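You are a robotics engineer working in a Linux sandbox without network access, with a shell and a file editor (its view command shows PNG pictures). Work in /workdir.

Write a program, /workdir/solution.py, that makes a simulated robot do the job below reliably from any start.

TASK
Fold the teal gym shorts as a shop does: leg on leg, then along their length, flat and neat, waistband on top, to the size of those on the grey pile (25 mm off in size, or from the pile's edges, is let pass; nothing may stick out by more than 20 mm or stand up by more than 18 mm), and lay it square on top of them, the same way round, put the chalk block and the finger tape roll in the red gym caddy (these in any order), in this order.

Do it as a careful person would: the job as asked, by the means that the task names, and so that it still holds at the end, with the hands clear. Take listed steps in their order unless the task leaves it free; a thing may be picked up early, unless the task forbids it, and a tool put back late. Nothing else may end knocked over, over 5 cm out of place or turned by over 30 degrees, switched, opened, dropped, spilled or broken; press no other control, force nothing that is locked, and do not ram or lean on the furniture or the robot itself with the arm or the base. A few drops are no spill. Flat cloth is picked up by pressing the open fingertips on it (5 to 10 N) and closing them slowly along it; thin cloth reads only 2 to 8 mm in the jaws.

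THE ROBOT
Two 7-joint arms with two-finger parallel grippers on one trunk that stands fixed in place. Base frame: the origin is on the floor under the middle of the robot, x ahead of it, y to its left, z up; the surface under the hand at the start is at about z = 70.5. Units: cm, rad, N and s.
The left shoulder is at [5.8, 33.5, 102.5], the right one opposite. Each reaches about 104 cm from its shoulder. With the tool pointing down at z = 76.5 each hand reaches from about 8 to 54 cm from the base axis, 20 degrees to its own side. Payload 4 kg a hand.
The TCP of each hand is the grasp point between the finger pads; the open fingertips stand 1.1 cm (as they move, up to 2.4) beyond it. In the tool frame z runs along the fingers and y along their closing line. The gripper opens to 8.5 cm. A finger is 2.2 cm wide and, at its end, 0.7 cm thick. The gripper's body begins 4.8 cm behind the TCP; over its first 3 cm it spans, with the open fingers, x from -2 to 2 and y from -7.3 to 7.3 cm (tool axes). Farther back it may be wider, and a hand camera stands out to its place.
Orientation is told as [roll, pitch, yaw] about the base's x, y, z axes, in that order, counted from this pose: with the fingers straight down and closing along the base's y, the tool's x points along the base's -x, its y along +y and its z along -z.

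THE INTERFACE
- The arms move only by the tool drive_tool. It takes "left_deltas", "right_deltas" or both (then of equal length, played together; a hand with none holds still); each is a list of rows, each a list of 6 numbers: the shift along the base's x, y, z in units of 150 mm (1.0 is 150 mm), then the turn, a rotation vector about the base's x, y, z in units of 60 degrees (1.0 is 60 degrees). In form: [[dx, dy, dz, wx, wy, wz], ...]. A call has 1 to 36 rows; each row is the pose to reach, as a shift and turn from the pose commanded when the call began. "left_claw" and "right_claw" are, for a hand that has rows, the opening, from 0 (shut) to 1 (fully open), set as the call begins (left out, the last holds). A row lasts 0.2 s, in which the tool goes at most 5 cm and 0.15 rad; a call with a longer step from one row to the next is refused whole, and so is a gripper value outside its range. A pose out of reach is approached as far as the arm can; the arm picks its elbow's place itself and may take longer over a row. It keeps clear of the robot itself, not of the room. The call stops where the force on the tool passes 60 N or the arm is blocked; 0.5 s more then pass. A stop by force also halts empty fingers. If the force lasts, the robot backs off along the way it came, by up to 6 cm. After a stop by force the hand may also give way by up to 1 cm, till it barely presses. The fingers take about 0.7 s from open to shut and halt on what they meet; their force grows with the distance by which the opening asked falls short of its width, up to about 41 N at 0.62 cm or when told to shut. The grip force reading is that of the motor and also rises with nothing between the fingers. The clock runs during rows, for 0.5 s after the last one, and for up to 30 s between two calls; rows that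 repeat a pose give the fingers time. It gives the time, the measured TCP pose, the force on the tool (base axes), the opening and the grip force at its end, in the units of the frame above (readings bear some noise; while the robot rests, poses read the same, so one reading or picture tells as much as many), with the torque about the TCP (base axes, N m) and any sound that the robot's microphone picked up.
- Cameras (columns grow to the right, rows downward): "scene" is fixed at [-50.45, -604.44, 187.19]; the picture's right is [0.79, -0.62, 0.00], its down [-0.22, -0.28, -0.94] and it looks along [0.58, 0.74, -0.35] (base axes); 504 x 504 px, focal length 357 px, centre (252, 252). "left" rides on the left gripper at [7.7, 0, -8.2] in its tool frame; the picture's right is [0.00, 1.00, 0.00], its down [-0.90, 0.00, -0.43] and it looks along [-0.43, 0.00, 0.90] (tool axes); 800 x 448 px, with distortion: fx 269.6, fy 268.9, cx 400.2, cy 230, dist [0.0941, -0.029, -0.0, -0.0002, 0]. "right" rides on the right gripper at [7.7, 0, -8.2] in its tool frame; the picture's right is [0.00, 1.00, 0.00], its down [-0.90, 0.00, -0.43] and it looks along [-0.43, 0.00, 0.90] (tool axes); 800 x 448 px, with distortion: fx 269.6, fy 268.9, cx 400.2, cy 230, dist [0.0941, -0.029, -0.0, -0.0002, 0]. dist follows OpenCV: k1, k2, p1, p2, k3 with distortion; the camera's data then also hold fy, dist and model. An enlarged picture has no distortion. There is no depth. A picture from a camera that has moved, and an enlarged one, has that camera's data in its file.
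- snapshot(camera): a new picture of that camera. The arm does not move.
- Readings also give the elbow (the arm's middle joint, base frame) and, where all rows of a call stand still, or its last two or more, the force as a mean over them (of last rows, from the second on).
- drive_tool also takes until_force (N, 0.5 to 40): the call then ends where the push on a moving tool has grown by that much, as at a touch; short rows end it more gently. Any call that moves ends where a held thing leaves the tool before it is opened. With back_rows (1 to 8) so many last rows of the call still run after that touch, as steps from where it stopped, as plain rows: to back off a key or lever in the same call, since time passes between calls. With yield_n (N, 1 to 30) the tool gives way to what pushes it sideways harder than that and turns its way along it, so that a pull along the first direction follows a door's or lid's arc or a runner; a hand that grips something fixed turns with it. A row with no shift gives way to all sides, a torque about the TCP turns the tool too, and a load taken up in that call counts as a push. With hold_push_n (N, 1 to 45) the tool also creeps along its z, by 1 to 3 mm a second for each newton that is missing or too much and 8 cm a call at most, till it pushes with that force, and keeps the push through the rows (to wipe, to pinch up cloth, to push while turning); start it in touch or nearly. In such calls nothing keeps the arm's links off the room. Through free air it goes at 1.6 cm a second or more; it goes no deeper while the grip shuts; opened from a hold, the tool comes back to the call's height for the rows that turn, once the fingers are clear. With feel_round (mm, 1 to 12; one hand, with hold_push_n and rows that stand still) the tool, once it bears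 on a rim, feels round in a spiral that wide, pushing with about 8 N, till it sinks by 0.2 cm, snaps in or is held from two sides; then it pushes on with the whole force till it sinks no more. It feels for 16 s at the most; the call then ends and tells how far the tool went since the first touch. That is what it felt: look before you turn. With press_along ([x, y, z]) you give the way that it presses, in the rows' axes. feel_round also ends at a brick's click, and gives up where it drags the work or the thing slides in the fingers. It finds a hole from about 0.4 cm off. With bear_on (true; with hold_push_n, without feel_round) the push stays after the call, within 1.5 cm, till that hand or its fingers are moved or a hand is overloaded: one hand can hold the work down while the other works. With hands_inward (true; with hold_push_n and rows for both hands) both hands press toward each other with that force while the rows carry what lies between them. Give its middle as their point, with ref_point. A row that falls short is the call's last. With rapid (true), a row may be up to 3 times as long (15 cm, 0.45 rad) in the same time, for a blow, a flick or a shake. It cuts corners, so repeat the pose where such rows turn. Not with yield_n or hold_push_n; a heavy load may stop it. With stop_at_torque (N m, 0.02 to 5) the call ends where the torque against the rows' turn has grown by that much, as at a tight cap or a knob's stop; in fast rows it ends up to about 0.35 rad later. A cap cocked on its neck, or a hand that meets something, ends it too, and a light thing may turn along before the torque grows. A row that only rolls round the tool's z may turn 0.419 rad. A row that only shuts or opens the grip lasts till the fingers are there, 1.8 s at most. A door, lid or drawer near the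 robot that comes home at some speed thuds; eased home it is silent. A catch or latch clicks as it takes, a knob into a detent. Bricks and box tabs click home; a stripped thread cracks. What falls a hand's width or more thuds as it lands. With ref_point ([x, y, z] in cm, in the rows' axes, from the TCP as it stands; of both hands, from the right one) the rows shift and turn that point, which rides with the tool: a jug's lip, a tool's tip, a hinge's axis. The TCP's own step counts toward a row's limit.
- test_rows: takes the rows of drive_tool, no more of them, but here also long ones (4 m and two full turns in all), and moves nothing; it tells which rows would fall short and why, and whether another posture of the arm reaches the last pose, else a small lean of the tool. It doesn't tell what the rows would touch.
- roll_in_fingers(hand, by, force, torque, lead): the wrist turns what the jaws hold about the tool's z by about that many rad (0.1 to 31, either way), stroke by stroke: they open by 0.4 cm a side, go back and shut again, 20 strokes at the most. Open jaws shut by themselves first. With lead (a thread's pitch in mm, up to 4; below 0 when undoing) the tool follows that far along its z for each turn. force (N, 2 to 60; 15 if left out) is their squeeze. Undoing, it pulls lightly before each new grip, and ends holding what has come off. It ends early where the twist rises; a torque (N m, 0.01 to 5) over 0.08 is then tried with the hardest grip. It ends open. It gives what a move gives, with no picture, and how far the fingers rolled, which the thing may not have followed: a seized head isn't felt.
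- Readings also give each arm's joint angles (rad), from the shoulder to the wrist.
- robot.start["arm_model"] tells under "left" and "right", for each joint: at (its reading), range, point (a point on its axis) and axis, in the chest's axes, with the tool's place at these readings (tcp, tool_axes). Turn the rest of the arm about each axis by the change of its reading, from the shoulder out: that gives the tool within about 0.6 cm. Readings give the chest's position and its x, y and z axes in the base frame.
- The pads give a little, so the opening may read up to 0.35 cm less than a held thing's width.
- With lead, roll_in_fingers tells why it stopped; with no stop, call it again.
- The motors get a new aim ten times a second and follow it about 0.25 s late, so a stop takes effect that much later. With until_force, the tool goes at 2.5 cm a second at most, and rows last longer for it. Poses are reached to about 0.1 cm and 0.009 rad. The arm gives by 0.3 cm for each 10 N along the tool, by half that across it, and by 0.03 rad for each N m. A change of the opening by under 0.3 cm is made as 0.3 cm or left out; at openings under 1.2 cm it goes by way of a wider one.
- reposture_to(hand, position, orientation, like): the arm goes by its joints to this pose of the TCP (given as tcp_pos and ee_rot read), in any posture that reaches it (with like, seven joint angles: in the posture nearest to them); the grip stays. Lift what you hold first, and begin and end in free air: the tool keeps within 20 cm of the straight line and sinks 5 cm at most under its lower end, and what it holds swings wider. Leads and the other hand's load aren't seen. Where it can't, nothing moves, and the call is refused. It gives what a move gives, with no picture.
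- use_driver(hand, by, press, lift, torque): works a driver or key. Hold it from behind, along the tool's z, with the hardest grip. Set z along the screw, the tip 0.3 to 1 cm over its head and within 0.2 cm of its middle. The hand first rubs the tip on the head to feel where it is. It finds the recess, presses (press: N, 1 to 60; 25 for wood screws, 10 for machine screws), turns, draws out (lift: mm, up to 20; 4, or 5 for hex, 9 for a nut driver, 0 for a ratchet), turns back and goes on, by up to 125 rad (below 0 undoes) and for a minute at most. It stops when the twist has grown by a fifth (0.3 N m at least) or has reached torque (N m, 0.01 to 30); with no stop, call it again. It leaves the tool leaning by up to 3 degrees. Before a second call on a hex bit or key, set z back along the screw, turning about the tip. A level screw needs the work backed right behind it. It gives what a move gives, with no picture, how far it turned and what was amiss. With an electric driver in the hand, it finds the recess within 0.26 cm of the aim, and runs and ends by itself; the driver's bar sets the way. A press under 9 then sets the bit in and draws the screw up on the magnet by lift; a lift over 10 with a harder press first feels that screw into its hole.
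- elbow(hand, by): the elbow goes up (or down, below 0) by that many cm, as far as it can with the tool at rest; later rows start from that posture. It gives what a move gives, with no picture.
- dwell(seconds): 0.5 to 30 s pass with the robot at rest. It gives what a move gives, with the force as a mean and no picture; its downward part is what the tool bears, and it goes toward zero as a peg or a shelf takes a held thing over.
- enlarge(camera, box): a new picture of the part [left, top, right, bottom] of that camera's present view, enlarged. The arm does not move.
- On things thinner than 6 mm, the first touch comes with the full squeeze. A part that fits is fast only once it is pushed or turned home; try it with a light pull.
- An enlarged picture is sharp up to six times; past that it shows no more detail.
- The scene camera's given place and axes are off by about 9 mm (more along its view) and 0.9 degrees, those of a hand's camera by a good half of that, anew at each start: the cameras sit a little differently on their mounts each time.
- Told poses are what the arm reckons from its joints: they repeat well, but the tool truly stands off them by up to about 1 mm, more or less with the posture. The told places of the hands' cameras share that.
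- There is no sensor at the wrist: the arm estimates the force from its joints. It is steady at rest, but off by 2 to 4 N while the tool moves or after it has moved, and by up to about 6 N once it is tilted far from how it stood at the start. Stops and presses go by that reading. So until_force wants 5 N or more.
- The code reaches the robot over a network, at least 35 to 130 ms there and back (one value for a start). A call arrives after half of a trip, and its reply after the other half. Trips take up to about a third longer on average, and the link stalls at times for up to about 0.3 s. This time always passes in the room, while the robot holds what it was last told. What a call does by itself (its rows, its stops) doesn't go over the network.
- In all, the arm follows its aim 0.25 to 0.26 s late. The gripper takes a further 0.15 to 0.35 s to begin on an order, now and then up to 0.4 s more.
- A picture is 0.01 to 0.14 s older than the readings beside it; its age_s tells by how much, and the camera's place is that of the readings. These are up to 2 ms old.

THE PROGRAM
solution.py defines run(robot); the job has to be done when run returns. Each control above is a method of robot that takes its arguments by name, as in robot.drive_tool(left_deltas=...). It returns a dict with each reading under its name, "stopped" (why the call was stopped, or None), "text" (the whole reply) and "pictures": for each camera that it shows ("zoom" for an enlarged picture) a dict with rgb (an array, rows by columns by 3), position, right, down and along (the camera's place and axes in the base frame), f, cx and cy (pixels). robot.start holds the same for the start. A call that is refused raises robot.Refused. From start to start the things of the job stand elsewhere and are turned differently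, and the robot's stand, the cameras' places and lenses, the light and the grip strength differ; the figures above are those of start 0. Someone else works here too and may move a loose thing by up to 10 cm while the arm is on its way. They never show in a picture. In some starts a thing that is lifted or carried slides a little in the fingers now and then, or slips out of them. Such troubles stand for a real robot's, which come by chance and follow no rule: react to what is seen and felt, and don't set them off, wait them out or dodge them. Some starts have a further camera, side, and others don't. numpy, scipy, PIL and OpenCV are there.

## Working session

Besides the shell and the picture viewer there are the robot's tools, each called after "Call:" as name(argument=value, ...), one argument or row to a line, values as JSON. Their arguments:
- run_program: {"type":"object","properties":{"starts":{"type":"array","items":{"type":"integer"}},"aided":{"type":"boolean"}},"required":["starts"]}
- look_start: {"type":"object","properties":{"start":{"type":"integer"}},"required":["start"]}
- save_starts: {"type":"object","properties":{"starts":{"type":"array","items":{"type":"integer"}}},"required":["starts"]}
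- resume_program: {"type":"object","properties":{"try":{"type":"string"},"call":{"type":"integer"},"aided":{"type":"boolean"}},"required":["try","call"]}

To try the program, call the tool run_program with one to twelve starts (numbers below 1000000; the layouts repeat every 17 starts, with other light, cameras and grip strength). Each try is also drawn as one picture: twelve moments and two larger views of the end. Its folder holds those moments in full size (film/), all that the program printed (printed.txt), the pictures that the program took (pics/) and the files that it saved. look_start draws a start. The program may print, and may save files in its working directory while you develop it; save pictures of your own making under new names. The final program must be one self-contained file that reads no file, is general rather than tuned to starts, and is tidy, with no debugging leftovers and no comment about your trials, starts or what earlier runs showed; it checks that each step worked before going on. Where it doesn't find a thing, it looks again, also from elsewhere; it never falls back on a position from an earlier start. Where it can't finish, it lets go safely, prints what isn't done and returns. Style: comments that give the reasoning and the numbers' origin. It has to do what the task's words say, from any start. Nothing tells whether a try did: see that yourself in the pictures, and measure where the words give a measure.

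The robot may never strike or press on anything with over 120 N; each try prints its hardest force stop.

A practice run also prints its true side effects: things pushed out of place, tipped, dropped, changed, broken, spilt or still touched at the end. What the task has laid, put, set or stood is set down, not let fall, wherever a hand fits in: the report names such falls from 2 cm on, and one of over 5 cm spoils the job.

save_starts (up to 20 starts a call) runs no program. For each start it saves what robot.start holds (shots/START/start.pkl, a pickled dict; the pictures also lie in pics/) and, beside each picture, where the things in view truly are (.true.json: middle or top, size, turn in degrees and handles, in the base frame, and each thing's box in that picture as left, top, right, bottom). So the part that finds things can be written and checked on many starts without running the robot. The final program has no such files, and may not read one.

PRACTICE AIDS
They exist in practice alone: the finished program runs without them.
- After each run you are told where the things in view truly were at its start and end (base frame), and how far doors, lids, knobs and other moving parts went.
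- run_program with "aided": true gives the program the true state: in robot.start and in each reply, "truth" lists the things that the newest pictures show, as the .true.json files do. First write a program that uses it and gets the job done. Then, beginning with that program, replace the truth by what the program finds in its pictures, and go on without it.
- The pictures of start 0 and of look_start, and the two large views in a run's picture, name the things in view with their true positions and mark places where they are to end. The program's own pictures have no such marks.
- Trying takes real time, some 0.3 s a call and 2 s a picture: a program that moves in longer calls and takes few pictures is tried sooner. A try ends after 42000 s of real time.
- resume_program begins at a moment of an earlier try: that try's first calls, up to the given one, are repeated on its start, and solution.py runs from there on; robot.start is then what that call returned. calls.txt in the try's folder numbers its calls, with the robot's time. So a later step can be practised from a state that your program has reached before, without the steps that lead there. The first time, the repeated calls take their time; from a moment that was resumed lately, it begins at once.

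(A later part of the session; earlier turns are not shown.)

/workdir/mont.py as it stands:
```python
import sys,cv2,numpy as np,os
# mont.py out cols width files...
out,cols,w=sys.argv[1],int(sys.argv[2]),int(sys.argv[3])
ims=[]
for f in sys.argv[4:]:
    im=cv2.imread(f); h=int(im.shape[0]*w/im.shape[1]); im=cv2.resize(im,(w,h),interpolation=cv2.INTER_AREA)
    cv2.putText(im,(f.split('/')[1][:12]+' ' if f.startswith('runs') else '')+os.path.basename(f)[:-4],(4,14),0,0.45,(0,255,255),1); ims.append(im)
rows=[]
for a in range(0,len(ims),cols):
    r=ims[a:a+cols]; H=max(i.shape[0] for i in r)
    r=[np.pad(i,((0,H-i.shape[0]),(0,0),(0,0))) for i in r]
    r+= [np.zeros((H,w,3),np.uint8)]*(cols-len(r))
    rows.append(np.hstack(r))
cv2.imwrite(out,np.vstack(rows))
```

Call:
run_program(
  starts=[0,1,2,3,4,5,6,7,9,11],
  aided=true,
)

```text
start 0: the program ran to its end; ended at 131 s after 68 calls; force stops 0; side effects: none; picture: runs/009_start0/film.png
truly, at the start (base frame, cm): teal gym shorts middle [55.5, -17.3, 74.0], its own corners (two of the hem, then the upper outer ends) [[60.4, -18.4, 70.6], [59.9, -6.6, 70.6], [48.8, -5.4, 71.0], [46.5, -20.2, 70.7]], the middle of its top edge [53.4, -9.6, 70.6], 18% lying open; chalk block middle [73.6, 32.1, 72.0], turned -81.0 degrees; red gym caddy top [73.2, 16.5, 70.9], turned -90.0 degrees; finger tape roll middle [73.0, 43.3, 71.7], turned -83.0 degrees; folded gym shorts middle [49.6, 31.5, 73.3], turned -88.0 degrees; folded gym shorts middle [48.8, 31.3, 71.7], turned -91.0 degrees; linen tray middle [49.9, 32.1, 71.1], turned -90.0 degrees
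truly, at the end (base frame, cm): teal gym shorts middle [53.6, 36.7, 75.2], its own corners (two of the hem, then the upper outer ends) [[59.1, 21.8, 74.3], [54.8, 24.4, 74.2], [64.9, 36.5, 71.5], [59.1, 28.2, 76.9]], the middle of its top edge [63.4, 41.2, 76.6], 35% lying open; chalk block middle [73.6, 32.1, 72.0], turned -81.0 degrees; red gym caddy top [73.2, 16.5, 70.9], turned -90.0 degrees; finger tape roll middle [73.0, 43.3, 71.7], turned -83.0 degrees; folded gym shorts middle [49.6, 31.5, 73.3], turned -88.0 degrees; linen tray middle [49.9, 32.1, 71.1], turned -90.0 degrees; gym caddy middle [73.2, 16.5, 72.7], turned -90.0 degrees; folded gym shorts middle [48.8, 31.3, 71.7], turned -91.0 degrees
truly, parts that move: coffee mill drawer slides from 0 (shut) to 75 (open) mm: 0 at the start, 0 to 0 on the way, 0 at the end; coffee mill crank turns from 0 (shut) to 360 (open) degrees: 0 at the start, 0 to 0 on the way, 0 at the end

start 1: the program ran to its end; ended at 133 s after 68 calls; force stops 0; side effects: none; picture: runs/009_start1/film.png
truly, at the start (base frame, cm): teal gym shorts middle [45.5, -12.3, 74.0], its own corners (two of the hem, then the upper outer ends) [[50.4, -13.4, 70.6], [49.9, -1.6, 70.6], [38.8, -0.4, 71.0], [36.5, -15.2, 70.7]], the middle of its top edge [43.4, -4.6, 70.6], 18% lying open; chalk block middle [61.1, 36.4, 72.0], turned -104.0 degrees; red gym caddy top [62.3, 21.2, 70.9], turned -92.0 degrees; finger tape roll middle [60.8, 46.0, 71.7], turned -97.0 degrees; gym caddy middle [62.3, 21.2, 72.7], turned -92.0 degrees; folded gym shorts middle [37.2, 34.0, 73.3], turned -89.0 degrees; folded gym shorts middle [36.4, 33.8, 71.7], turned -91.0 degrees; linen tray middle [37.6, 34.5,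 71.1], turned -90.0 degrees; coffee mill crank middle [54.0, -63.7, 90.3], turned to 0.0 degrees (shut 0.0, open 360.0); coffee pad middle [65.0, -47.5, 72.3], turned 0.0 degrees; coffee mill middle [54.0, -57.0, 78.8], turned -90.0 degrees; coffee pad middle [65.0, -47.5, 71.1], turned 0.0 degrees; coffee mill drawer middle [51.8, -57.0, 73.7], slid to 0.0 (shut 0.0, open 7.5); coffee dripper middle [75.7, -52.8, 86.4], turned 170.0 degrees
truly, at the end (base frame, cm): teal gym shorts middle [36.6, 37.3, 75.0], its own corners (two of the hem, then the upper outer ends) [[41.2, 23.8, 74.3], [43.0, 24.8, 76.0], [53.5, 34.7, 72.7], [51.2, 31.7, 75.2]], the middle of its top edge [52.6, 49.9, 75.6], 32% lying open; chalk block middle [61.1, 36.4, 72.0], turned -104.0 degrees; red gym caddy top [62.3, 21.2, 70.9], turned -92.0 degrees; finger tape roll middle [60.8, 46.0, 71.7], turned -97.0 degrees; folded gym shorts middle [37.0, 34.1, 73.3], turned -89.0 degrees; linen tray middle [37.3, 34.6, 71.1], turned -90.0 degrees; folded gym shorts middle [36.2, 33.9, 71.7], turned -91.0 degrees; gym caddy middle [62.3, 21.2, 72.7], turned -92.0 degrees
truly, parts that move: coffee mill crank turns from 0 (shut) to 360 (open) degrees: 0 at the start, 0 to 0 on the way, 0 at the end; coffee mill drawer slides from 0 (shut) to 75 (open) mm: 0 at the start, 0 to 0 on the way, 0 at the end

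start 2: the program ran to its end; ended at 124 s after 68 calls; force stops 0; side effects: none; picture: runs/009_start2/film.png
truly, at the start (base frame, cm): teal gym shorts middle [50.5, -12.3, 74.0], its own corners (two of the hem, then the upper outer ends) [[55.4, -13.4, 70.6], [54.9, -1.6, 70.6], [43.8, -0.4, 71.0], [41.5, -15.2, 70.7]], the middle of its top edge [48.4, -4.6, 70.6], 18% lying open; chalk block middle [68.6, 36.6, 72.0], turned -72.0 degrees; red gym caddy top [66.7, 22.4, 70.9], turned -89.0 degrees; finger tape roll middle [67.3, 45.8, 71.7], turned -69.0 degrees; folded gym shorts middle [41.0, 36.4, 73.3], turned -90.0 degrees; gym caddy middle [66.7, 22.4, 72.7], turned -89.0 degrees; coffee mill crank middle [59.0, -63.7, 90.3], turned to 0.0 degrees (shut 0.0, open 360.0); coffee mill middle [59.0, -57.0, 78.8], turned -90.0 degrees; linen tray middle [41.4, 37.0, 71.1], turned -91.0 degrees; folded gym shorts middle [40.2, 36.3, 71.7], turned -92.0 degrees; coffee pad middle [70.0, -47.5, 72.3], turned 0.0 degrees; coffee mill drawer middle [56.8, -57.0, 73.7], slid to 0.0 (shut 0.0, open 7.5); coffee pad middle [70.0, -47.5, 71.1], turned 0.0 degrees
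truly, at the end (base frame, cm): teal gym shorts middle [43.0, 44.2, 75.3], its own corners (two of the hem, then the upper outer ends) [[48.0, 28.3, 74.4], [45.5, 38.3, 75.0], [57.6, 44.6, 72.3], [53.4, 34.9, 75.0]], the middle of its top edge [55.3, 52.0, 76.6], 34% lying open; chalk block middle [68.6, 36.6, 72.0], turned -72.0 degrees; red gym caddy top [66.7, 22.4, 70.9], turned -89.0 degrees; finger tape roll middle [67.3, 45.8, 71.7], turned -69.0 degrees; folded gym shorts middle [41.0, 36.5, 73.3], turned -90.0 degrees; linen tray middle [41.4, 37.0, 71.1], turned -91.0 degrees; folded gym shorts middle [40.2, 36.3, 71.7], turned -92.0 degrees; gym caddy middle [66.7, 22.4, 72.7], turned -89.0 degrees
truly, parts that move: coffee mill crank turns from 0 (shut) to 360 (open) degrees: 0 at the start, 0 to 0 on the way, 0 at the end; coffee mill drawer slides from 0 (shut) to 75 (open) mm: 0 at the start, 0 to 0 on the way, 0 at the end

start 3: the program ran to its end; ended at 113 s after 68 calls; force stops 0; side effects: none; picture: runs/009_start3/film.png
truly, at the start (base frame, cm): teal gym shorts middle [45.5, 2.7, 74.0], its own corners (two of the hem, then the upper outer ends) [[50.4, 1.6, 70.6], [49.9, 13.4, 70.6], [38.8, 14.6, 71.0], [36.5, -0.2, 70.7]], the middle of its top edge [43.4, 10.4, 70.6], 18% lying open; chalk block middle [64.7, 52.0, 72.0], turned -122.0 degrees; red gym caddy top [63.2, 36.5, 70.9], turned -90.0 degrees; finger tape roll middle [61.6, 62.8, 71.7], turned -107.0 degrees; gym caddy middle [63.2, 36.5, 72.7], turned -90.0 degrees; folded gym shorts middle [37.8, 47.5, 73.3], turned -90.0 degrees; folded gym shorts middle [37.0, 47.4, 71.7], turned -93.0 degrees; linen tray middle [38.2, 48.0, 71.1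], turned -92.0 degrees
truly, at the end (base frame, cm): teal gym shorts middle [38.1, 36.7, 73.4], its own corners (two of the hem, then the upper outer ends) [[39.2, 7.6, 70.6], [42.0, 65.4, 72.2], [52.7, 56.7, 74.4], [53.6, 19.6, 72.7]], the middle of its top edge [53.4, 38.4, 72.0], 56% lying open; chalk block middle [64.7, 52.0, 72.0], turned -122.0 degrees; red gym caddy top [63.2, 36.5, 70.9], turned -90.0 degrees; finger tape roll middle [61.6, 62.8, 71.7], turned -107.0 degrees; folded gym shorts middle [37.8, 47.5, 73.3], turned -90.0 degrees; linen tray middle [38.2, 48.0, 71.1], turned -92.0 degrees; folded gym shorts middle [36.9, 47.4, 71.7], turned -93.0 degrees; gym caddy middle [63.2, 36.5, 72.7], turned -90.0 degrees
truly, parts that move: coffee mill drawer slides from 0 (shut) to 75 (open) mm: 0 at the start, 0 to 0 on the way, 0 at the end; coffee mill crank turns from 0 (shut) to 360 (open) degrees: 0 at the start, 0 to 0 on the way, 0 at the end

start 4: the program ran to its end; ended at 24 s after 17 calls; force stops 0; side effects: gym shorts is still touched; picture: runs/009_start4/film.png
truly, at the start (base frame, cm): teal gym shorts middle [55.5, -2.3, 74.0], its own corners (two of the hem, then the upper outer ends) [[60.4, -3.4, 70.6], [59.9, 8.4, 70.6], [48.8, 9.6, 71.0], [46.5, -5.2, 70.7]], the middle of its top edge [53.4, 5.4, 70.6], 18% lying open; chalk block middle [70.7, 43.8, 72.0], turned -81.0 degrees; red gym caddy top [72.3, 28.6, 70.9], turned -93.0 degrees; finger tape roll middle [72.4, 53.3, 71.7], turned -79.0 degrees; folded gym shorts middle [47.8, 43.5, 73.3], turned -89.0 degrees; folded gym shorts middle [47.0, 43.2, 71.7], turned -91.0 degrees; linen tray middle [48.2, 44.0, 71.1], turned -90.0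 degrees
truly, at the end (base frame, cm): teal gym shorts middle [45.0, -7.2, 87.9], its own corners (two of the hem, then the upper outer ends) [[35.3, -8.0, 74.1], [58.2, 9.4, 70.7], [47.8, 0.0, 85.1], [44.0, -5.7, 116.6]], the middle of its top edge [44.9, -1.8, 97.0], 20% lying open; red gym caddy top [72.3, 28.6, 70.9], turned -93.0 degrees; gym caddy middle [72.3, 28.6, 72.7], turned -93.0 degrees; folded gym shorts middle [47.8, 43.5, 73.3], turned -89.0 degrees; linen tray middle [48.2, 44.0, 71.1], turned -90.0 degrees
truly, parts that move: coffee mill drawer slides from 0 (shut) to 75 (open) mm: 0 at the start, 0 to 0 on the way, 0 at the end

start 5: the program ran to its end; ended at 107 s after 68 calls; force stops 0; side effects: none; picture: runs/009_start5/film.png
truly, at the start (base frame, cm): teal gym shorts middle [50.5, -2.3, 74.0], its own corners (two of the hem, then the upper outer ends) [[55.4, -3.4, 70.6], [54.9, 8.4, 70.6], [43.8, 9.6, 71.0], [41.5, -5.2, 70.7]], the middle of its top edge [48.4, 5.4, 70.6], 18% lying open; chalk block middle [69.8, 45.3, 72.0], turned -108.0 degrees; red gym caddy top [67.9, 31.3, 70.9], turned -92.0 degrees; finger tape roll middle [68.5, 53.5, 71.7], turned -92.0 degrees; folded gym shorts middle [42.7, 41.4, 73.3], turned -93.0 degrees; gym caddy middle [67.9, 31.3, 72.7], turned -92.0 degrees; folded gym shorts middle [41.8, 41.8, 71.7], turned -96.0 degrees; linen tray middle [43.1, 41.9, 71.1], turned -95.0 degrees
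truly, at the end (base frame, cm): teal gym shorts middle [42.4, 30.3, 73.4], its own corners (two of the hem, then the upper outer ends) [[38.1, -0.9, 71.5], [49.9, 59.9, 71.8], [56.1, 49.4, 74.7], [56.1, 12.1, 72.3]], the middle of its top edge [57.1, 31.1, 72.4], 56% lying open; chalk block middle [69.8, 45.3, 72.0], turned -108.0 degrees; red gym caddy top [67.9, 31.3, 70.9], turned -92.0 degrees; finger tape roll middle [68.5, 53.5, 71.7], turned -92.0 degrees; folded gym shorts middle [42.7, 41.4, 73.3], turned -93.0 degrees; linen tray middle [43.1, 41.9, 71.1], turned -95.0 degrees; folded gym shorts middle [41.8, 41.8, 71.7], turned -96.0 degrees; gym caddy middle [67.9, 31.3, 72.7], turned -92.0 degrees
truly, parts that move: coffee mill drawer slides from 0 (shut) to 75 (open) mm: 0 at the start, 0 to 0 on the way, 0 at the end; coffee mill crank turns from 0 (shut) to 360 (open) degrees: 0 at the start, 0 to 0 on the way, 0 at the end

start 6: the program ran to its end; ended at 126 s after 68 calls; force stops 0; side effects: none; picture: runs/009_start6/film.png
truly, at the start (base frame, cm): teal gym shorts middle [45.5, -7.3, 74.0], its own corners (two of the hem, then the upper outer ends) [[50.4, -8.4, 70.6], [49.9, 3.4, 70.6], [38.8, 4.6, 71.0], [36.5, -10.2, 70.7]], the middle of its top edge [43.4, 0.4, 70.6], 18% lying open; chalk block middle [60.4, 41.7, 72.0], turned -59.0 degrees; red gym caddy top [62.3, 26.5, 70.9], turned -90.0 degrees; finger tape roll middle [62.9, 51.8, 71.7], turned -82.0 degrees; gym caddy middle [62.3, 26.5, 72.7], turned -90.0 degrees; folded gym shorts middle [37.4, 38.7, 73.3], turned -88.0 degrees; folded gym shorts middle [36.6, 38.5, 71.7], turned -90.0 degrees; linen tray middle [37.8, 39.2, 71.1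], turned -89.0 degrees
truly, at the end (base frame, cm): teal gym shorts middle [38.8, 46.0, 74.9], its own corners (two of the hem, then the upper outer ends) [[44.1, 29.9, 74.3], [49.3, 49.9, 74.2], [50.1, 60.3, 70.9], [50.2, 37.0, 75.7]], the middle of its top edge [51.0, 54.6, 75.4], 35% lying open; chalk block middle [60.4, 41.7, 72.0], turned -59.0 degrees; red gym caddy top [62.3, 26.5, 70.9], turned -90.0 degrees; finger tape roll middle [62.9, 51.8, 71.7], turned -82.0 degrees; folded gym shorts middle [37.3, 38.7, 73.3], turned -88.0 degrees; linen tray middle [37.7, 39.2, 71.1], turned -89.0 degrees; folded gym shorts middle [36.5, 38.5, 71.7], turned -90.0 degrees; gym caddy middle [62.3, 26.5, 72.7], turned -90.0 degrees
truly, parts that move: coffee mill drawer slides from 0 (shut) to 75 (open) mm: 0 at the start, 0 to 0 on the way, 0 at the end; coffee mill crank turns from 0 (shut) to 360 (open) degrees: 0 at the start, 0 to 0 on the way, 0 at the end

start 7: the program ran to its end; ended at 127 s after 68 calls; force stops 0; side effects: none; picture: runs/009_start7/film.png
truly, at the start (base frame, cm): teal gym shorts middle [55.2, 4.5, 74.0], its own corners (two of the hem, then the upper outer ends) [[60.0, 3.5, 70.6], [59.3, 15.2, 70.6], [48.2, 16.2, 71.0], [46.2, 1.4, 70.7]], the middle of its top edge [52.9, 12.1, 70.6], 18% lying open; chalk block middle [71.1, 45.6, 72.0], turned -78.0 degrees; red gym caddy top [72.8, 31.7, 70.9], turned -92.0 degrees; finger tape roll middle [72.6, 53.3, 71.7], turned -94.0 degrees; folded gym shorts middle [48.9, 46.7, 73.3], turned -88.0 degrees; coffee mill crank middle [64.0, -53.7, 90.3], turned to 0.0 degrees (shut 0.0, open 360.0); coffee mill middle [64.0, -47.0, 78.8], turned -90.0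 degrees; folded gym shorts middle [48.1, 46.5, 71.7], turned -91.0 degrees; coffee mill drawer middle [61.8, -47.0, 73.7], slid to 0.0 (shut 0.0, open 7.5); coffee pad middle [75.0, -37.5, 72.3], turned 0.0 degrees; linen tray middle [49.2, 47.2, 71.1], turned -89.0 degrees; coffee pad middle [75.0, -37.5, 71.1], turned 0.0 degrees
truly, at the end (base frame, cm): teal gym shorts middle [50.3, 56.3, 74.5], its own corners (two of the hem, then the upper outer ends) [[54.4, 35.8, 74.3], [57.7, 62.0, 74.3], [64.7, 65.3, 72.3], [61.6, 46.2, 75.9]], the middle of its top edge [62.4, 63.2, 74.5], 40% lying open; chalk block middle [71.1, 45.6, 72.0], turned -78.0 degrees; red gym caddy top [72.8, 31.7, 70.9], turned -92.0 degrees; finger tape roll middle [72.6, 53.3, 71.7], turned -94.0 degrees; folded gym shorts middle [48.9, 46.7, 73.3], turned -88.0 degrees; linen tray middle [49.2, 47.2, 71.1], turned -89.0 degrees; gym caddy middle [72.8, 31.7, 72.7], turned -92.0 degrees; folded gym shorts middle [48.1, 46.5, 71.7], turned -91.0 degrees
truly, parts that move: coffee mill crank turns from 0 (shut) to 360 (open) degrees: 0 at the start, 0 to 0 on the way, 0 at the end; coffee mill drawer slides from 0 (shut) to 75 (open) mm: 0 at the start, 0 to 0 on the way, 0 at the end

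start 9: the program ran to its end; ended at 124 s after 68 calls; force stops 0; side effects: none; picture: runs/009_start9/film.png
truly, at the start (base frame, cm): teal gym shorts middle [50.5, -7.3, 74.0], its own corners (two of the hem, then the upper outer ends) [[55.4, -8.4, 70.6], [54.9, 3.4, 70.6], [43.8, 4.6, 71.0], [41.5, -10.2, 70.7]], the middle of its top edge [48.4, 0.4, 70.6], 18% lying open; chalk block middle [69.2, 42.3, 72.0], turned -85.0 degrees; red gym caddy top [68.2, 26.5, 70.9], turned -90.0 degrees; finger tape roll middle [66.4, 51.6, 71.7], turned -90.0 degrees; folded gym shorts middle [42.7, 33.2, 73.3], turned -96.0 degrees; folded gym shorts middle [42.0, 33.9, 71.7], turned -98.0 degrees; linen tray middle [43.1, 33.7, 71.1], turned -97.0 degrees; gym caddy middle [68.2, 26.5, 72.7], turned -90.0 degrees; coffee pad middle [70.0, -42.5, 72.3], turned 0.0 degrees; coffee pad middle [70.0, -42.5, 71.1], turned 0.0 degrees; coffee mill middle [59.0, -52.0, 78.8], turned -90.0 degrees; coffee mill drawer middle [56.8, -52.0, 73.7], slid to 0.0 (shut 0.0, open 7.5)
truly, at the end (base frame, cm): teal gym shorts middle [42.8, 36.0, 75.1], its own corners (two of the hem, then the upper outer ends) [[48.1, 23.4, 74.2], [49.7, 22.3, 75.8], [57.7, 30.2, 72.3], [54.1, 29.1, 76.1]], the middle of its top edge [58.7, 46.0, 76.2], 31% lying open; chalk block middle [69.2, 42.3, 72.0], turned -85.0 degrees; red gym caddy top [68.2, 26.5, 70.9], turned -90.0 degrees; finger tape roll middle [66.4, 51.6, 71.7], turned -90.0 degrees; folded gym shorts middle [42.7, 33.2, 73.3], turned -96.0 degrees; linen tray middle [43.1, 33.7, 71.1], turned -97.0 degrees; folded gym shorts middle [42.0, 33.9, 71.7], turned -98.0 degrees; gym caddy middle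 [68.2, 26.5, 72.7], turned -90.0 degrees
truly, parts that move: coffee mill drawer slides from 0 (shut) to 75 (open) mm: 0 at the start, 0 to 0 on the way, 0 at the end; coffee mill crank turns from 0 (shut) to 360 (open) degrees: 0 at the start, 0 to 0 on the way, 0 at the end

start 11: the program ran to its end; ended at 25 s after 17 calls; force stops 0; side effects: gym shorts is still touched; picture: runs/009_start11/film.png
truly, at the start (base frame, cm): teal gym shorts middle [55.5, -12.3, 74.0], its own corners (two of the hem, then the upper outer ends) [[60.4, -13.4, 70.6], [59.9, -1.6, 70.6], [48.8, -0.4, 71.0], [46.5, -15.2, 70.7]], the middle of its top edge [53.4, -4.6, 70.6], 18% lying open; chalk block middle [71.3, 37.5, 72.0], turned -87.0 degrees; red gym caddy top [72.7, 23.0, 70.9], turned -87.0 degrees; finger tape roll middle [71.8, 45.0, 71.7], turned -99.0 degrees; folded gym shorts middle [47.8, 30.1, 73.3], turned -85.0 degrees; coffee mill crank middle [64.0, -63.7, 90.3], turned to 0.0 degrees (shut 0.0, open 360.0); folded gym shorts middle [47.0, 30.2, 71.7], turned -88.0 degrees; coffee mill middle [64.0, -57.0, 78.8], turned -90.0 degrees; coffee mill drawer middle [61.8, -57.0, 73.7], slid to 0.0 (shut 0.0, open 7.5); linen tray middle [48.1, 30.7, 71.1], turned -87.0 degrees
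truly, at the end (base frame, cm): teal gym shorts middle [43.6, -14.7, 96.7], its own corners (two of the hem, then the upper outer ends) [[36.8, -9.1, 84.0], [54.0, -6.8, 70.7], [51.6, -11.2, 95.0], [44.3, -11.6, 127.5]], the middle of its top edge [47.7, -9.1, 108.0], 14% lying open; chalk block middle [71.3, 37.5, 72.0], turned -87.0 degrees; red gym caddy top [72.7, 23.0, 70.9], turned -87.0 degrees; finger tape roll middle [71.8, 45.0, 71.7], turned -99.0 degrees
truly, parts that move: coffee mill crank turns from 0 (shut) to 360 (open) degrees: 0 at the start, 0 to 0 on the way, 0 at the end; coffee mill drawer slides from 0 (shut) to 75 (open) mm: 0 at the start, 0 to 0 on the way, 0 at the end
```

```bash
cd /workdir; for s in 0 1 2 3 4 5 6 7 9 11; do echo == $s; grep -E "hang variant|^hang|B shut|^taut|^open|short|^W " runs/009_start$s/log.txt | cut -c1-230; done; ls runs/009_start2/pics | grep png | tr '\n' ' '
```

```text
== 0
hang variant -1.5707963267948966 (0, 0) 121
hang t=23 l:[62.  6. 95.] w8.51 F[-1. -1. -1.] r:[ 43.8 -20.2 120.6] w0.23 F[-1.  0. -1.] [[35.0,-20.0,74.2],[58.4,-5.7,70.7],[48.3,-11.2,85.0],[44.4,-18.0,116.7]] [44.6, -12.6, 97.7] 0.2 119.3
B shut t=29 l:[ 49.4 -12.9  86.2] w0.33 F[-2. -2. -1.] r:[ 43.8 -20.2 120.7] w0.23 F[-0.  0. -1.] [[34.8,-18.8,74.4],[58.4,-5.7,70.7],[48.9,-13.9,84.3],[44.4,-18.0,116.7]] [47.5, -15.1, 97.1] 0.2 119.3
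taut 34.1 True t=34 l:[ 42.1  -4.8 122. ] w0.26 F[-1. -4. -2.] r:[ 42.2 -38.9 122.1] w0.26 F[-0.  6. -0.] [[41.7,-43.8,74.3],[48.3,-5.8,73.2],[42.4,-4.4,120.0],[41.6,-36.3,120.6]] [42.0, -17.2, 120.8] 0.12 121.5
open t=45 l:[ 36.1 -16.8 124.2] w8.51 F[-1.  0. -1.] r:[ 36.  -64.1 104.9] w4.22 F[-1.  0. -1.] [[32.7,-47.4,70.8],[32.6,-1.5,70.6],[78.4,-4.8,71.0],[77.9,-35.8,72.9]] [78.2, -17.4, 71.1] 0.86 74.6
W [ 78.25 -20.3 ] K [ 50.6 -23.6] hem -45.681168287690255 G [ 48.6  -23.67] gap 0.8
short left [ 48.68 -23.56  80.03   3.13  -0.     0.  ] [ 47.83 -38.63 101.8    3.14   0.36  -0.62] [1.107, 1.304, 0.935, 0.513, -0.892, 1.52, -0.682]
short right [ 75.04 -20.26  82.51  -0.02   0.06   0.  ] [ 74.89 -39.94 102.32   0.     0.26  -0.02] [0.033, 1.173, -0.559, 0.682, 0.545, 1.321, 2.737]
taut 29.2 True t=64 l:[ 47.5 -23.6  79.8] w0.43 F[ 2. -0. -1.] r:[ 76.4 -20.2  82.7] w0.73 F[-1.  0. -1.] [[34.0,-42.9,71.6],[34.9,-1.4,72.1],[80.4,-12.4,71.2],[77.9,-28.5,73.1]] [79.4, -19.6, 80.3] 0.67 82.5
== 1
hang variant -1.5707963267948966 (0, 0.45) 131
hang t=23 l:[ 62.   10.7 105. ] w8.51 F[-0. -3. -2.] r:[ 43.8 -15.5 130.6] w0.3 F[-2.  2. -6.] [[36.4,-10.5,83.5],[49.6,-4.6,70.7],[52.1,-9.4,94.8],[44.2,-12.5,127.4]] [47.4, -7.5, 108.3] 0.13 129.6
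B shut t=29 l:[51.8 -9.9 96.2] w0.22 F[ 3.  0. -0.] r:[ 43.9 -15.5 130.5] w0.3 F[ 0.  1. -5.] [[36.6,-10.0,83.5],[50.2,-5.8,70.6],[50.8,-12.0,94.7],[44.5,-12.7,127.3]] [49.3, -11.8, 107.9] 0.13 129.6
taut 34.3 True t=33 l:[ 32.4  -0.  122.2] w0.18 F[ 2. -5. -1.] r:[ 32.3 -34.4 122. ] w0.3 F[-1.  2. -2.] [[30.5,-38.5,74.0],[32.6,0.6,72.1],[32.7,-0.5,119.6],[32.6,-31.2,119.8]] [32.1, -13.1, 120.4] 0.12 121.6
open t=46 l:[ 36.1 -12.2 124.1] w8.51 F[ 1. -1.  0.] r:[ 36.  -59.3 104.8] w4.25 F[ 2.  1. -2.] [[24.0,-42.0,71.5],[23.8,2.3,70.7],[69.0,-0.1,70.7],[69.6,-31.4,72.8]] [69.4, -12.9, 71.0] 0.87 74.4
W [ 67.8  -15.78] K [ 24.4 -18.2] hem -45.746911101599174 G [ 35.84 -17.98] gap 0.0
taut 30.9 True t=66 l:[ 39.7 -34.  101.7] w0.37 F[ 7. -2. -2.] r:[ 70.6 -35.4 101.6] w0.48 F[-1.  0. -2.] [[33.1,-34.3,73.7],[32.9,-30.0,74.2],[75.5,-34.1,85.5],[74.0,-37.2,84.8]] [75.3, -34.4, 99.1] 0.16 102.0
== 2
hang variant -2.0 (0, 0) 121
hang t=20 l:[62.  11.9 95. ] w8.53 F[ 1.  1. -0.] r:[ 43.9 -14.2 120.6] w0.24 F[ 0.  1. -4.] [[33.6,-14.7,74.2],[53.3,-0.7,70.7],[46.8,-5.3,85.2],[44.7,-12.0,116.7]] [43.8, -6.7, 97.5] 0.18 119.3
B shut t=25 l:[48.5 -7.4 86.4] w0.27 F[2. 2. 1.] r:[ 43.9 -14.2 120.6] w0.24 F[ 2.  2. -3.] [[34.3,-12.9,74.1],[53.3,-0.7,70.7],[48.1,-8.6,84.7],[45.0,-12.2,116.7]] [47.7, -9.6, 97.0] 0.18 119.2
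taut 33.7 True t=29 l:[ 37.4   0.8 122.2] w0.27 F[ 2. -3. -1.] r:[ 37.3 -32.9 122. ] w0.24 F[ 0.  4. -2.] [[35.6,-37.2,74.1],[37.5,-0.2,73.1],[37.5,1.2,120.2],[38.0,-30.1,120.5]] [37.3, -10.9, 121.2] 0.12 121.9
open t=42 l:[ 36.1 -11.1 124.1] w8.53 F[0. 0. 4.] r:[ 36.  -58.2 105. ] w4.25 F[ 1. -1. -0.] [[28.7,-40.1,71.1],[29.0,2.4,70.6],[75.1,1.0,70.8],[75.1,-29.9,71.6]] [75.2, -10.9, 71.0] 0.81 74.6
W [ 73.9  -14.45] K [ 46.8 -15.8] hem -45.29999999999998 G [ 40.8 -15.9] gap 1.2
taut 31.8 True t=60 l:[ 39.1 -33.  101.7] w0.41 F[ 3. -1. -1.] r:[ 70.9 -34.2 101.8] w0.44 F[-2. -2. -0.] [[31.7,-32.9,75.5],[32.6,-30.2,72.8],[75.8,-32.6,85.8],[73.8,-35.5,85.8]] [75.5, -33.1, 98.7] 0.14 102.5
== 3
hang variant -1.5707963267948966 (0.3, 0.35) 131
hang t=23 l:[ 62.  26. 105.] w8.53 F[ 4. -2.  0.] r:[ 43.8  -0.2 130.5] w0.32 F[ 1. -0. -2.] [[37.2,4.7,83.5],[50.9,10.6,70.7],[51.5,7.0,95.1],[44.6,2.7,127.0]] [46.5, 7.9, 107.8] 0.14 129.4
B shut t=28 l:[51.1  6.6 96.5] w0.2 F[ 3. -1.  1.] r:[ 43.8  -0.2 130.5] w0.32 F[ 1. -2. -4.] [[36.3,3.5,83.5],[50.8,10.5,70.7],[50.5,5.8,94.7],[44.6,2.7,127.0]] [47.2, 5.7, 107.4] 0.14 129.4
taut 33.9 True t=32 l:[ 32.4  15.  122.2] w0.17 F[ 2. -4. -2.] r:[ 32.2 -18.9 121.9] w0.32 F[ 0.  1. -2.] [[29.3,-26.2,74.3],[33.0,18.7,73.0],[32.5,15.7,120.3],[31.9,-15.9,119.5]] [25.7, -0.2, 111.9] 0.15 121.4
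open t=44 l:[ 36.    3.1 124.1] w8.53 F[ 1.  0. -0.] r:[ 36.  -44.1 105. ] w4.23 F[ 0.  0. -0.] [[25.0,-30.0,71.2],[23.5,22.2,71.8],[69.2,16.2,71.4],[69.6,-16.0,72.6]] [67.0, -0.6, 71.0] 0.89 74.4
W [68.8   0.09] K [42.8 -4.2] hem -45.256089323684314 G [36.8  -4.46] gap 3.6
short left [32.7   4.03 92.46  3.15  0.   -0.  ] [36.8  -4.46 72.6   3.15  0.    0.  ] [3.061, -0.881, 1.588, 1.897, 0.915, 1.351, -1.745]
short right [59.48 -9.61 91.84 -0.07  0.24  0.01] [65.8   0.06 73.44  0.01  0.    0.  ] [0.475, 0.606, 0.017, 1.468, 0.12, 0.85, 2.539]
short left [ 33.62   2.48 101.94   3.15   0.01  -0.  ] [ 40.55 -19.84 102.39   3.14   0.04  -0.07] [3.063, -0.674, 1.628, 1.656, 0.684, 1.466, -1.508]
short right [ 61.43  -9.65 100.92  -0.06   0.24   0.02] [ 69.67 -20.07 102.38   0.     0.14   0.03] [0.436, 0.567, -0.007, 1.227, 0.098, 1.126, 2.613]
taut 36.4 False t=56 l:[ 30.9   3.7 102.1] w0.0 F[ 0. -0. -0.] r:[ 64.2 -10.9 100.7] w0.0 F[-0.  0. -0.] [[25.0,-30.0,71.2],[23.5,22.2,71.8],[69.2,16.2,71.4],[69.6,-16.0,72.6]] [67.0, -0.6, 71.0] 0.89 74.4
short left [ 31.14   2.35 101.95   3.15   0.    -0.01] [33.07 10.   74.2   3.14  0.   -0.  ] [3.06, -0.661, 1.583, 1.707, 0.668, 1.447, -1.569]
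short right [ 64.79 -11.87 100.55  -0.06   0.22   0.02] [69.45  9.63 74.11  0.    0.23  0.16] [0.363, 0.637, -0.019, 1.112, 0.079, 1.182, 2.686]
== 4
hang variant -1.5707963267948966 (0, 0) 121
hang t=19 l:[62.  18.1 94.9] w8.51 F[ 2. -1.  1.] r:[ 43.9  -8.  120.6] w0.3 F[-2.  0. -1.] [[34.5,-7.6,74.2],[58.3,9.3,70.7],[43.9,3.9,86.1],[43.9,-5.6,116.6]] [41.2, 0.2, 97.8] 0.21 119.1
B shut t=24 l:[45.6  3.  87.3] w0.0 F[ 0. -2.  2.] r:[ 43.9  -8.  120.6] w0.3 F[-2.  1. -2.] [[35.3,-8.0,74.1],[58.2,9.4,70.7],[47.8,0.0,85.1],[44.0,-5.7,116.6]] [44.9, -1.8, 97.0] 0.2 119.1
== 5
hang variant -1.5707963267948966 (0, 0.45) 131
hang t=20 l:[ 62.   20.8 105. ] w8.5 F[0. 1. 3.] r:[ 43.8  -5.2 130.6] w0.23 F[ 0.  1. -3.] [[36.9,0.3,83.7],[51.8,5.5,70.7],[52.0,1.1,95.4],[44.1,-2.1,127.2]] [46.9, 3.1, 108.1] 0.14 129.6
B shut t=25 l:[51.4  1.6 96.8] w0.16 F[1. 2. 4.] r:[ 43.8  -5.2 130.6] w0.23 F[-0.  1. -3.] [[36.3,-0.3,83.6],[51.7,5.3,70.7],[50.8,-0.4,94.9],[44.1,-2.1,127.2]] [46.9, 2.1, 107.9] 0.14 129.6
taut 34.1 True t=30 l:[ 37.3  10.  122.3] w0.16 F[ 2. -2. -0.] r:[ 37.1 -24.1 122.1] w0.23 F[-1.  3.  1.] [[34.8,-32.0,74.7],[38.9,11.8,72.1],[36.7,8.8,119.6],[35.9,-21.4,119.6]] [29.3, -7.0, 110.6] 0.16 120.9
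short left [ 45.09   0.58 114.37   2.79   0.48  -0.06] [ 36.    -2.2  124.     3.14   0.6    0.  ] [3.065, -0.499, 1.637, 1.473, 0.965, 1.48, -1.044]
short right [ 43.43 -44.46 100.44  -0.94   0.     0.03] [ 36.  -49.2 105.   -0.8   0.    0. ] [-0.525, 0.262, -0.258, 1.705, 0.038, 1.19, 2.459]
open t=40 l:[ 45.1   0.6 114.4] w8.5 F[-0.  1. -0.] r:[ 43.4 -44.5 100.4] w4.25 F[ 1. -0. -1.] [[29.9,-37.7,72.0],[28.5,13.3,70.9],[73.0,8.5,72.1],[74.0,-21.2,72.3]] [69.5, -8.8, 71.7] 0.89 74.5
W [74.5  -6.32] K [ 47.8 -11. ] hem -46.712143208225854 G [ 38.8  -11.27] gap 4.8
short left [ 44.57   0.59 113.31   2.81   0.46  -0.06] [33.8  -1.27 95.    3.14  0.    0.  ] [3.054, -0.504, 1.634, 1.497, 0.948, 1.461, -1.075]
short right [ 45.6  -41.52  99.79  -0.85   0.03   0.02] [ 63.5  -18.42  95.    -0.1    0.3    0.  ] [-0.466, 0.278, -0.295, 1.71, 0.058, 1.138, 2.45]
short left [ 44.68   0.57 113.13   2.82   0.46  -0.07] [ 38.8  -11.27  72.6    3.18   0.     0.  ] [3.053, -0.508, 1.637, 1.499, 0.946, 1.456, -1.086]
short right [ 47.98 -38.39  98.04  -0.77   0.03   0.02] [71.32 -6.42 73.7   0.03  0.08  0.  ] [-0.391, 0.337, -0.325, 1.693, 0.091, 1.098, 2.417]
short left [ 44.7    0.7  115.93   2.82   0.46  -0.07] [ 37.26 -24.86 102.37   3.14   0.08  -0.14] [3.058, -0.44, 1.698, 1.424, 0.866, 1.459, -0.995]
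short right [ 47.97 -38.36 103.11  -0.77   0.04   0.02] [ 70.22 -25.24 102.38   0.     0.12   0.02] [-0.398, 0.291, -0.332, 1.583, 0.073, 1.25, 2.431]
taut 47.2 False t=49 l:[ 44.5   3.5 116.8] w0.0 F[1. 0. 1.] r:[ 48.3 -41.3 102.2] w0.0 F[-1. -1.  1.] [[29.9,-37.7,72.0],[28.5,13.3,70.9],[73.0,8.5,72.1],[74.0,-21.2,72.3]] [69.5, -8.8, 71.7] 0.89 74.5
short left [ 42.29   0.52 114.94   2.85   0.41  -0.07] [23.44  4.8  74.2   3.14  0.   -0.  ] [3.058, -0.49, 1.599, 1.445, 0.887, 1.531, -1.105]
short right [ 51.39 -38.93 101.65  -0.66   0.04   0.02] [70.05  4.53 74.14  0.    0.19  0.11] [-0.387, 0.382, -0.344, 1.506, 0.108, 1.239, 2.515]
short left [ 41.12   1.61 121.65   2.91   0.45  -0.05] [ 36.    -2.2  124.     3.14   0.6    0.  ] [3.061, -0.405, 1.588, 1.29, 0.846, 1.658, -1.058]
short right [ 45.2  -41.85 106.56  -0.71   0.03   0.02] [ 36.  -49.2 105.   -0.8   0.    0. ] [-0.497, 0.227, -0.326, 1.552, 0.054, 1.353, 2.601]
== 6
hang variant -2.0 (0, 0) 121
hang t=20 l:[62. 16. 95.] w8.51 F[1. 0. 1.] r:[ 43.8 -10.  120.6] w0.25 F[ 1. -3. -4.] [[33.4,-11.5,74.3],[48.3,4.4,70.6],[45.9,-1.8,84.9],[44.6,-8.0,116.7]] [43.5, -3.0, 97.5] 0.17 119.3
B shut t=27 l:[46.  -2.7 86.2] w0.29 F[1. 0. 0.] r:[ 43.8 -10.  120.6] w0.25 F[-1. -2. -2.] [[33.1,-11.3,74.3],[48.2,4.5,70.6],[45.8,-3.8,84.4],[44.7,-8.1,116.7]] [46.1, -5.1, 97.0] 0.18 119.3
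taut 33.7 True t=31 l:[ 32.4   5.  122.2] w0.29 F[ 1. -3. -1.] r:[ 32.2 -28.8 122.1] w0.25 F[ 0.  2. -3.] [[30.5,-32.9,74.2],[31.2,5.7,73.4],[32.5,5.5,120.3],[33.0,-26.0,120.5]] [32.3, -6.8, 121.4] 0.12 122.1
open t=43 l:[ 36.   -6.9 124.1] w8.51 F[ 2.  0. -0.] r:[ 36. -54. 105.] w4.28 F[ 0. -1.  0.] [[24.7,-36.8,71.5],[24.2,5.5,70.7],[70.1,5.1,70.7],[70.1,-25.3,72.8]] [69.9, -6.6, 71.0] 0.83 74.4
W [ 68.9 -10.1] K [ 41.8 -12.4] hem -45.699999999999974 G [ 28.8  -11.95] gap 0.6
taut 39.5 True t=59 l:[ 31.4 -29.3 101.8] w0.4 F[ 4.  0. -0.] r:[ 70.9 -30.1 101.6] w0.65 F[-2. -1. -2.] [[26.1,-33.7,78.3],[27.9,-29.0,76.7],[73.9,-29.1,85.3],[72.5,-32.3,85.7]] [74.7, -28.8, 99.0] 0.15 101.9
== 7
hang variant -1.5707963267948966 (0.3, 0.35) 131
hang t=20 l:[ 62.   21.2 105. ] w8.51 F[ 2. -1.  2.] r:[ 43.8  -4.9 130.5] w0.23 F[ 1.  1. -2.] [[40.1,2.0,83.6],[53.7,2.7,70.7],[53.6,-0.9,95.3],[44.7,-2.0,127.3]] [48.9, 2.6, 108.3] 0.14 129.6
B shut t=30 l:[51.5  2.  96.7] w0.32 F[ 1. -2.  3.] r:[ 43.8  -5.  130.5] w0.23 F[ 1.  2. -2.] [[40.7,1.6,83.5],[53.7,2.7,70.7],[50.8,0.8,95.1],[44.8,-2.1,127.3]] [50.0, 1.1, 108.2] 0.13 129.6
taut 33.8 True t=34 l:[ 42.1  10.2 122.2] w0.32 F[ 2. -4. -2.] r:[ 41.9 -23.7 121.9] w0.23 F[ 0.  4. -0.] [[41.2,-26.4,73.7],[41.1,13.4,73.1],[42.3,10.5,120.2],[41.6,-21.1,120.6]] [42.1, -2.2, 122.2] 0.12 123.3
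open t=45 l:[ 35.9  -1.7 124.1] w8.51 F[ 1. -1. -1.] r:[ 36.  -48.9 104.9] w4.23 F[ 1.  0. -1.] [[32.2,-29.6,70.8],[31.6,17.9,70.7],[78.5,10.1,70.8],[78.4,-20.7,72.9]] [79.6, -2.2, 70.8] 0.87 74.7
W [78.05 -5.3 ] K [34.4 -5.6] hem -46.69553099486166 G [50.05 -5.65] gap 0.0
taut 26.2 True t=62 l:[ 49.  -23.7 101.7] w0.37 F[ 5. -1. -0.] r:[ 75.2 -25.  101.4] w0.55 F[-1.  1. -1.] [[41.1,-27.9,72.0],[42.1,-22.4,70.6],[78.2,-23.4,84.7],[77.8,-27.2,85.2]] [80.1, -23.7, 97.8] 0.16 101.9
== 9
hang variant -1.5707963267948966 (0, 0) 121
hang t=22 l:[62.  14.1 95. ] w8.53 F[-1. -3.  1.] r:[ 43.9 -12.  120.6] w0.24 F[-0.  0. -3.] [[34.2,-12.3,74.4],[53.4,4.3,70.7],[44.4,-0.9,85.9],[44.0,-9.7,116.6]] [41.6, -4.0, 97.9] 0.19 119.2
B shut t=30 l:[47.  -2.8 86.9] w0.24 F[-2. -1. -0.] r:[ 43.9 -12.  120.6] w0.24 F[ 0.  1. -1.] [[33.9,-11.6,74.5],[53.4,4.3,70.7],[47.0,-4.7,85.0],[44.3,-9.8,116.6]] [46.5, -6.6, 97.0] 0.19 119.2
taut 33.9 True t=34 l:[ 37.4   3.3 122.2] w0.24 F[-0. -2. -2.] r:[ 37.2 -30.7 122. ] w0.24 F[ 0.  2. -0.] [[34.2,-37.3,74.7],[37.9,4.9,72.2],[37.6,3.4,119.6],[36.7,-28.0,120.4]] [37.1, -8.8, 120.1] 0.12 120.9
open t=47 l:[ 36.   -8.7 124.2] w8.53 F[0. 0. 0.] r:[ 36.  -55.9 104.9] w4.25 F[-0. -1. -0.] [[30.5,-40.3,70.8],[28.0,6.2,70.9],[73.9,3.4,70.7],[74.8,-27.1,73.4]] [74.1, -8.5, 71.1] 0.87 74.2
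W [ 73.65 -11.87] K [ 42.8 -15.8] hem -45.86235565621431 G [ 37.75 -15.88] gap 0.4
taut 34.8 True t=62 l:[ 36.1 -30.9 101.7] w0.37 F[ 1.  1. -2.] r:[ 70.9 -32.  101.5] w0.65 F[-1.  0. -1.] [[30.2,-32.4,78.0],[29.8,-28.8,76.9],[74.8,-30.1,87.5],[72.5,-34.4,86.4]] [74.3, -30.4, 100.0] 0.16 103.8
== 11
hang variant -1.5707963267948966 (0, 0.45) 131
hang t=20 l:[ 61.9  11.2 105. ] w8.52 F[ 1. -0.  1.] r:[ 44.  -14.8 130.8] w0.27 F[ 2.  1. -3.] [[39.2,-7.9,84.0],[54.5,-6.6,70.7],[53.3,-10.4,95.6],[44.4,-11.6,127.6]] [48.5, -7.5, 108.4] 0.14 129.8
B shut t=25 l:[51.8 -8.5 96.9] w0.0 F[ 1. -0.  1.] r:[ 44.  -14.8 130.8] w0.27 F[ 1.  0. -4.] [[36.7,-9.1,84.0],[54.0,-6.8,70.7],[51.6,-11.2,95.0],[44.3,-11.6,127.5]] [47.7, -9.1, 108.0] 0.14 129.8
000_left.png 000_right.png 000_scene.png 003_right.png 004_left.png 005_zoom.png 006_zoom.png 013_right.png 014_left.png 016_left.png 017_right.png 019_left.png 024_left.png 030_left.png 031_zoom.png 040_left.png 041_right.png 044_left.png 049_left.png 050_zoom.png 059_left.png 064_left.png 065_zoom.png 066_right.png 084_left.png 085_zoom.png 086_right.png 
```

```bash
cd /workdir && R=runs/009_start; python mont.py tmp/m.png 3 660 ${R}2/pics/013_right.png ${R}2/pics/014_left.png ${R}2/pics/016_left.png ${R}2/pics/019_left.png ${R}2/pics/024_left.png ${R}2/pics/031_zoom.png ${R}3/pics/013_right.png ${R}3/pics/014_left.png ${R}3/pics/016_left.png ${R}3/pics/019_left.png ${R}3/pics/024_left.png ${R}3/pics/031_zoom.png; python vt.py tmp/v.png 15,85,-60,30 5 71.2 4 $(for s in 0 1 2 3 5 6 7 9; do echo ${R}$s/pics/031_zoom.png; done)
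```

```text
(no output)
```

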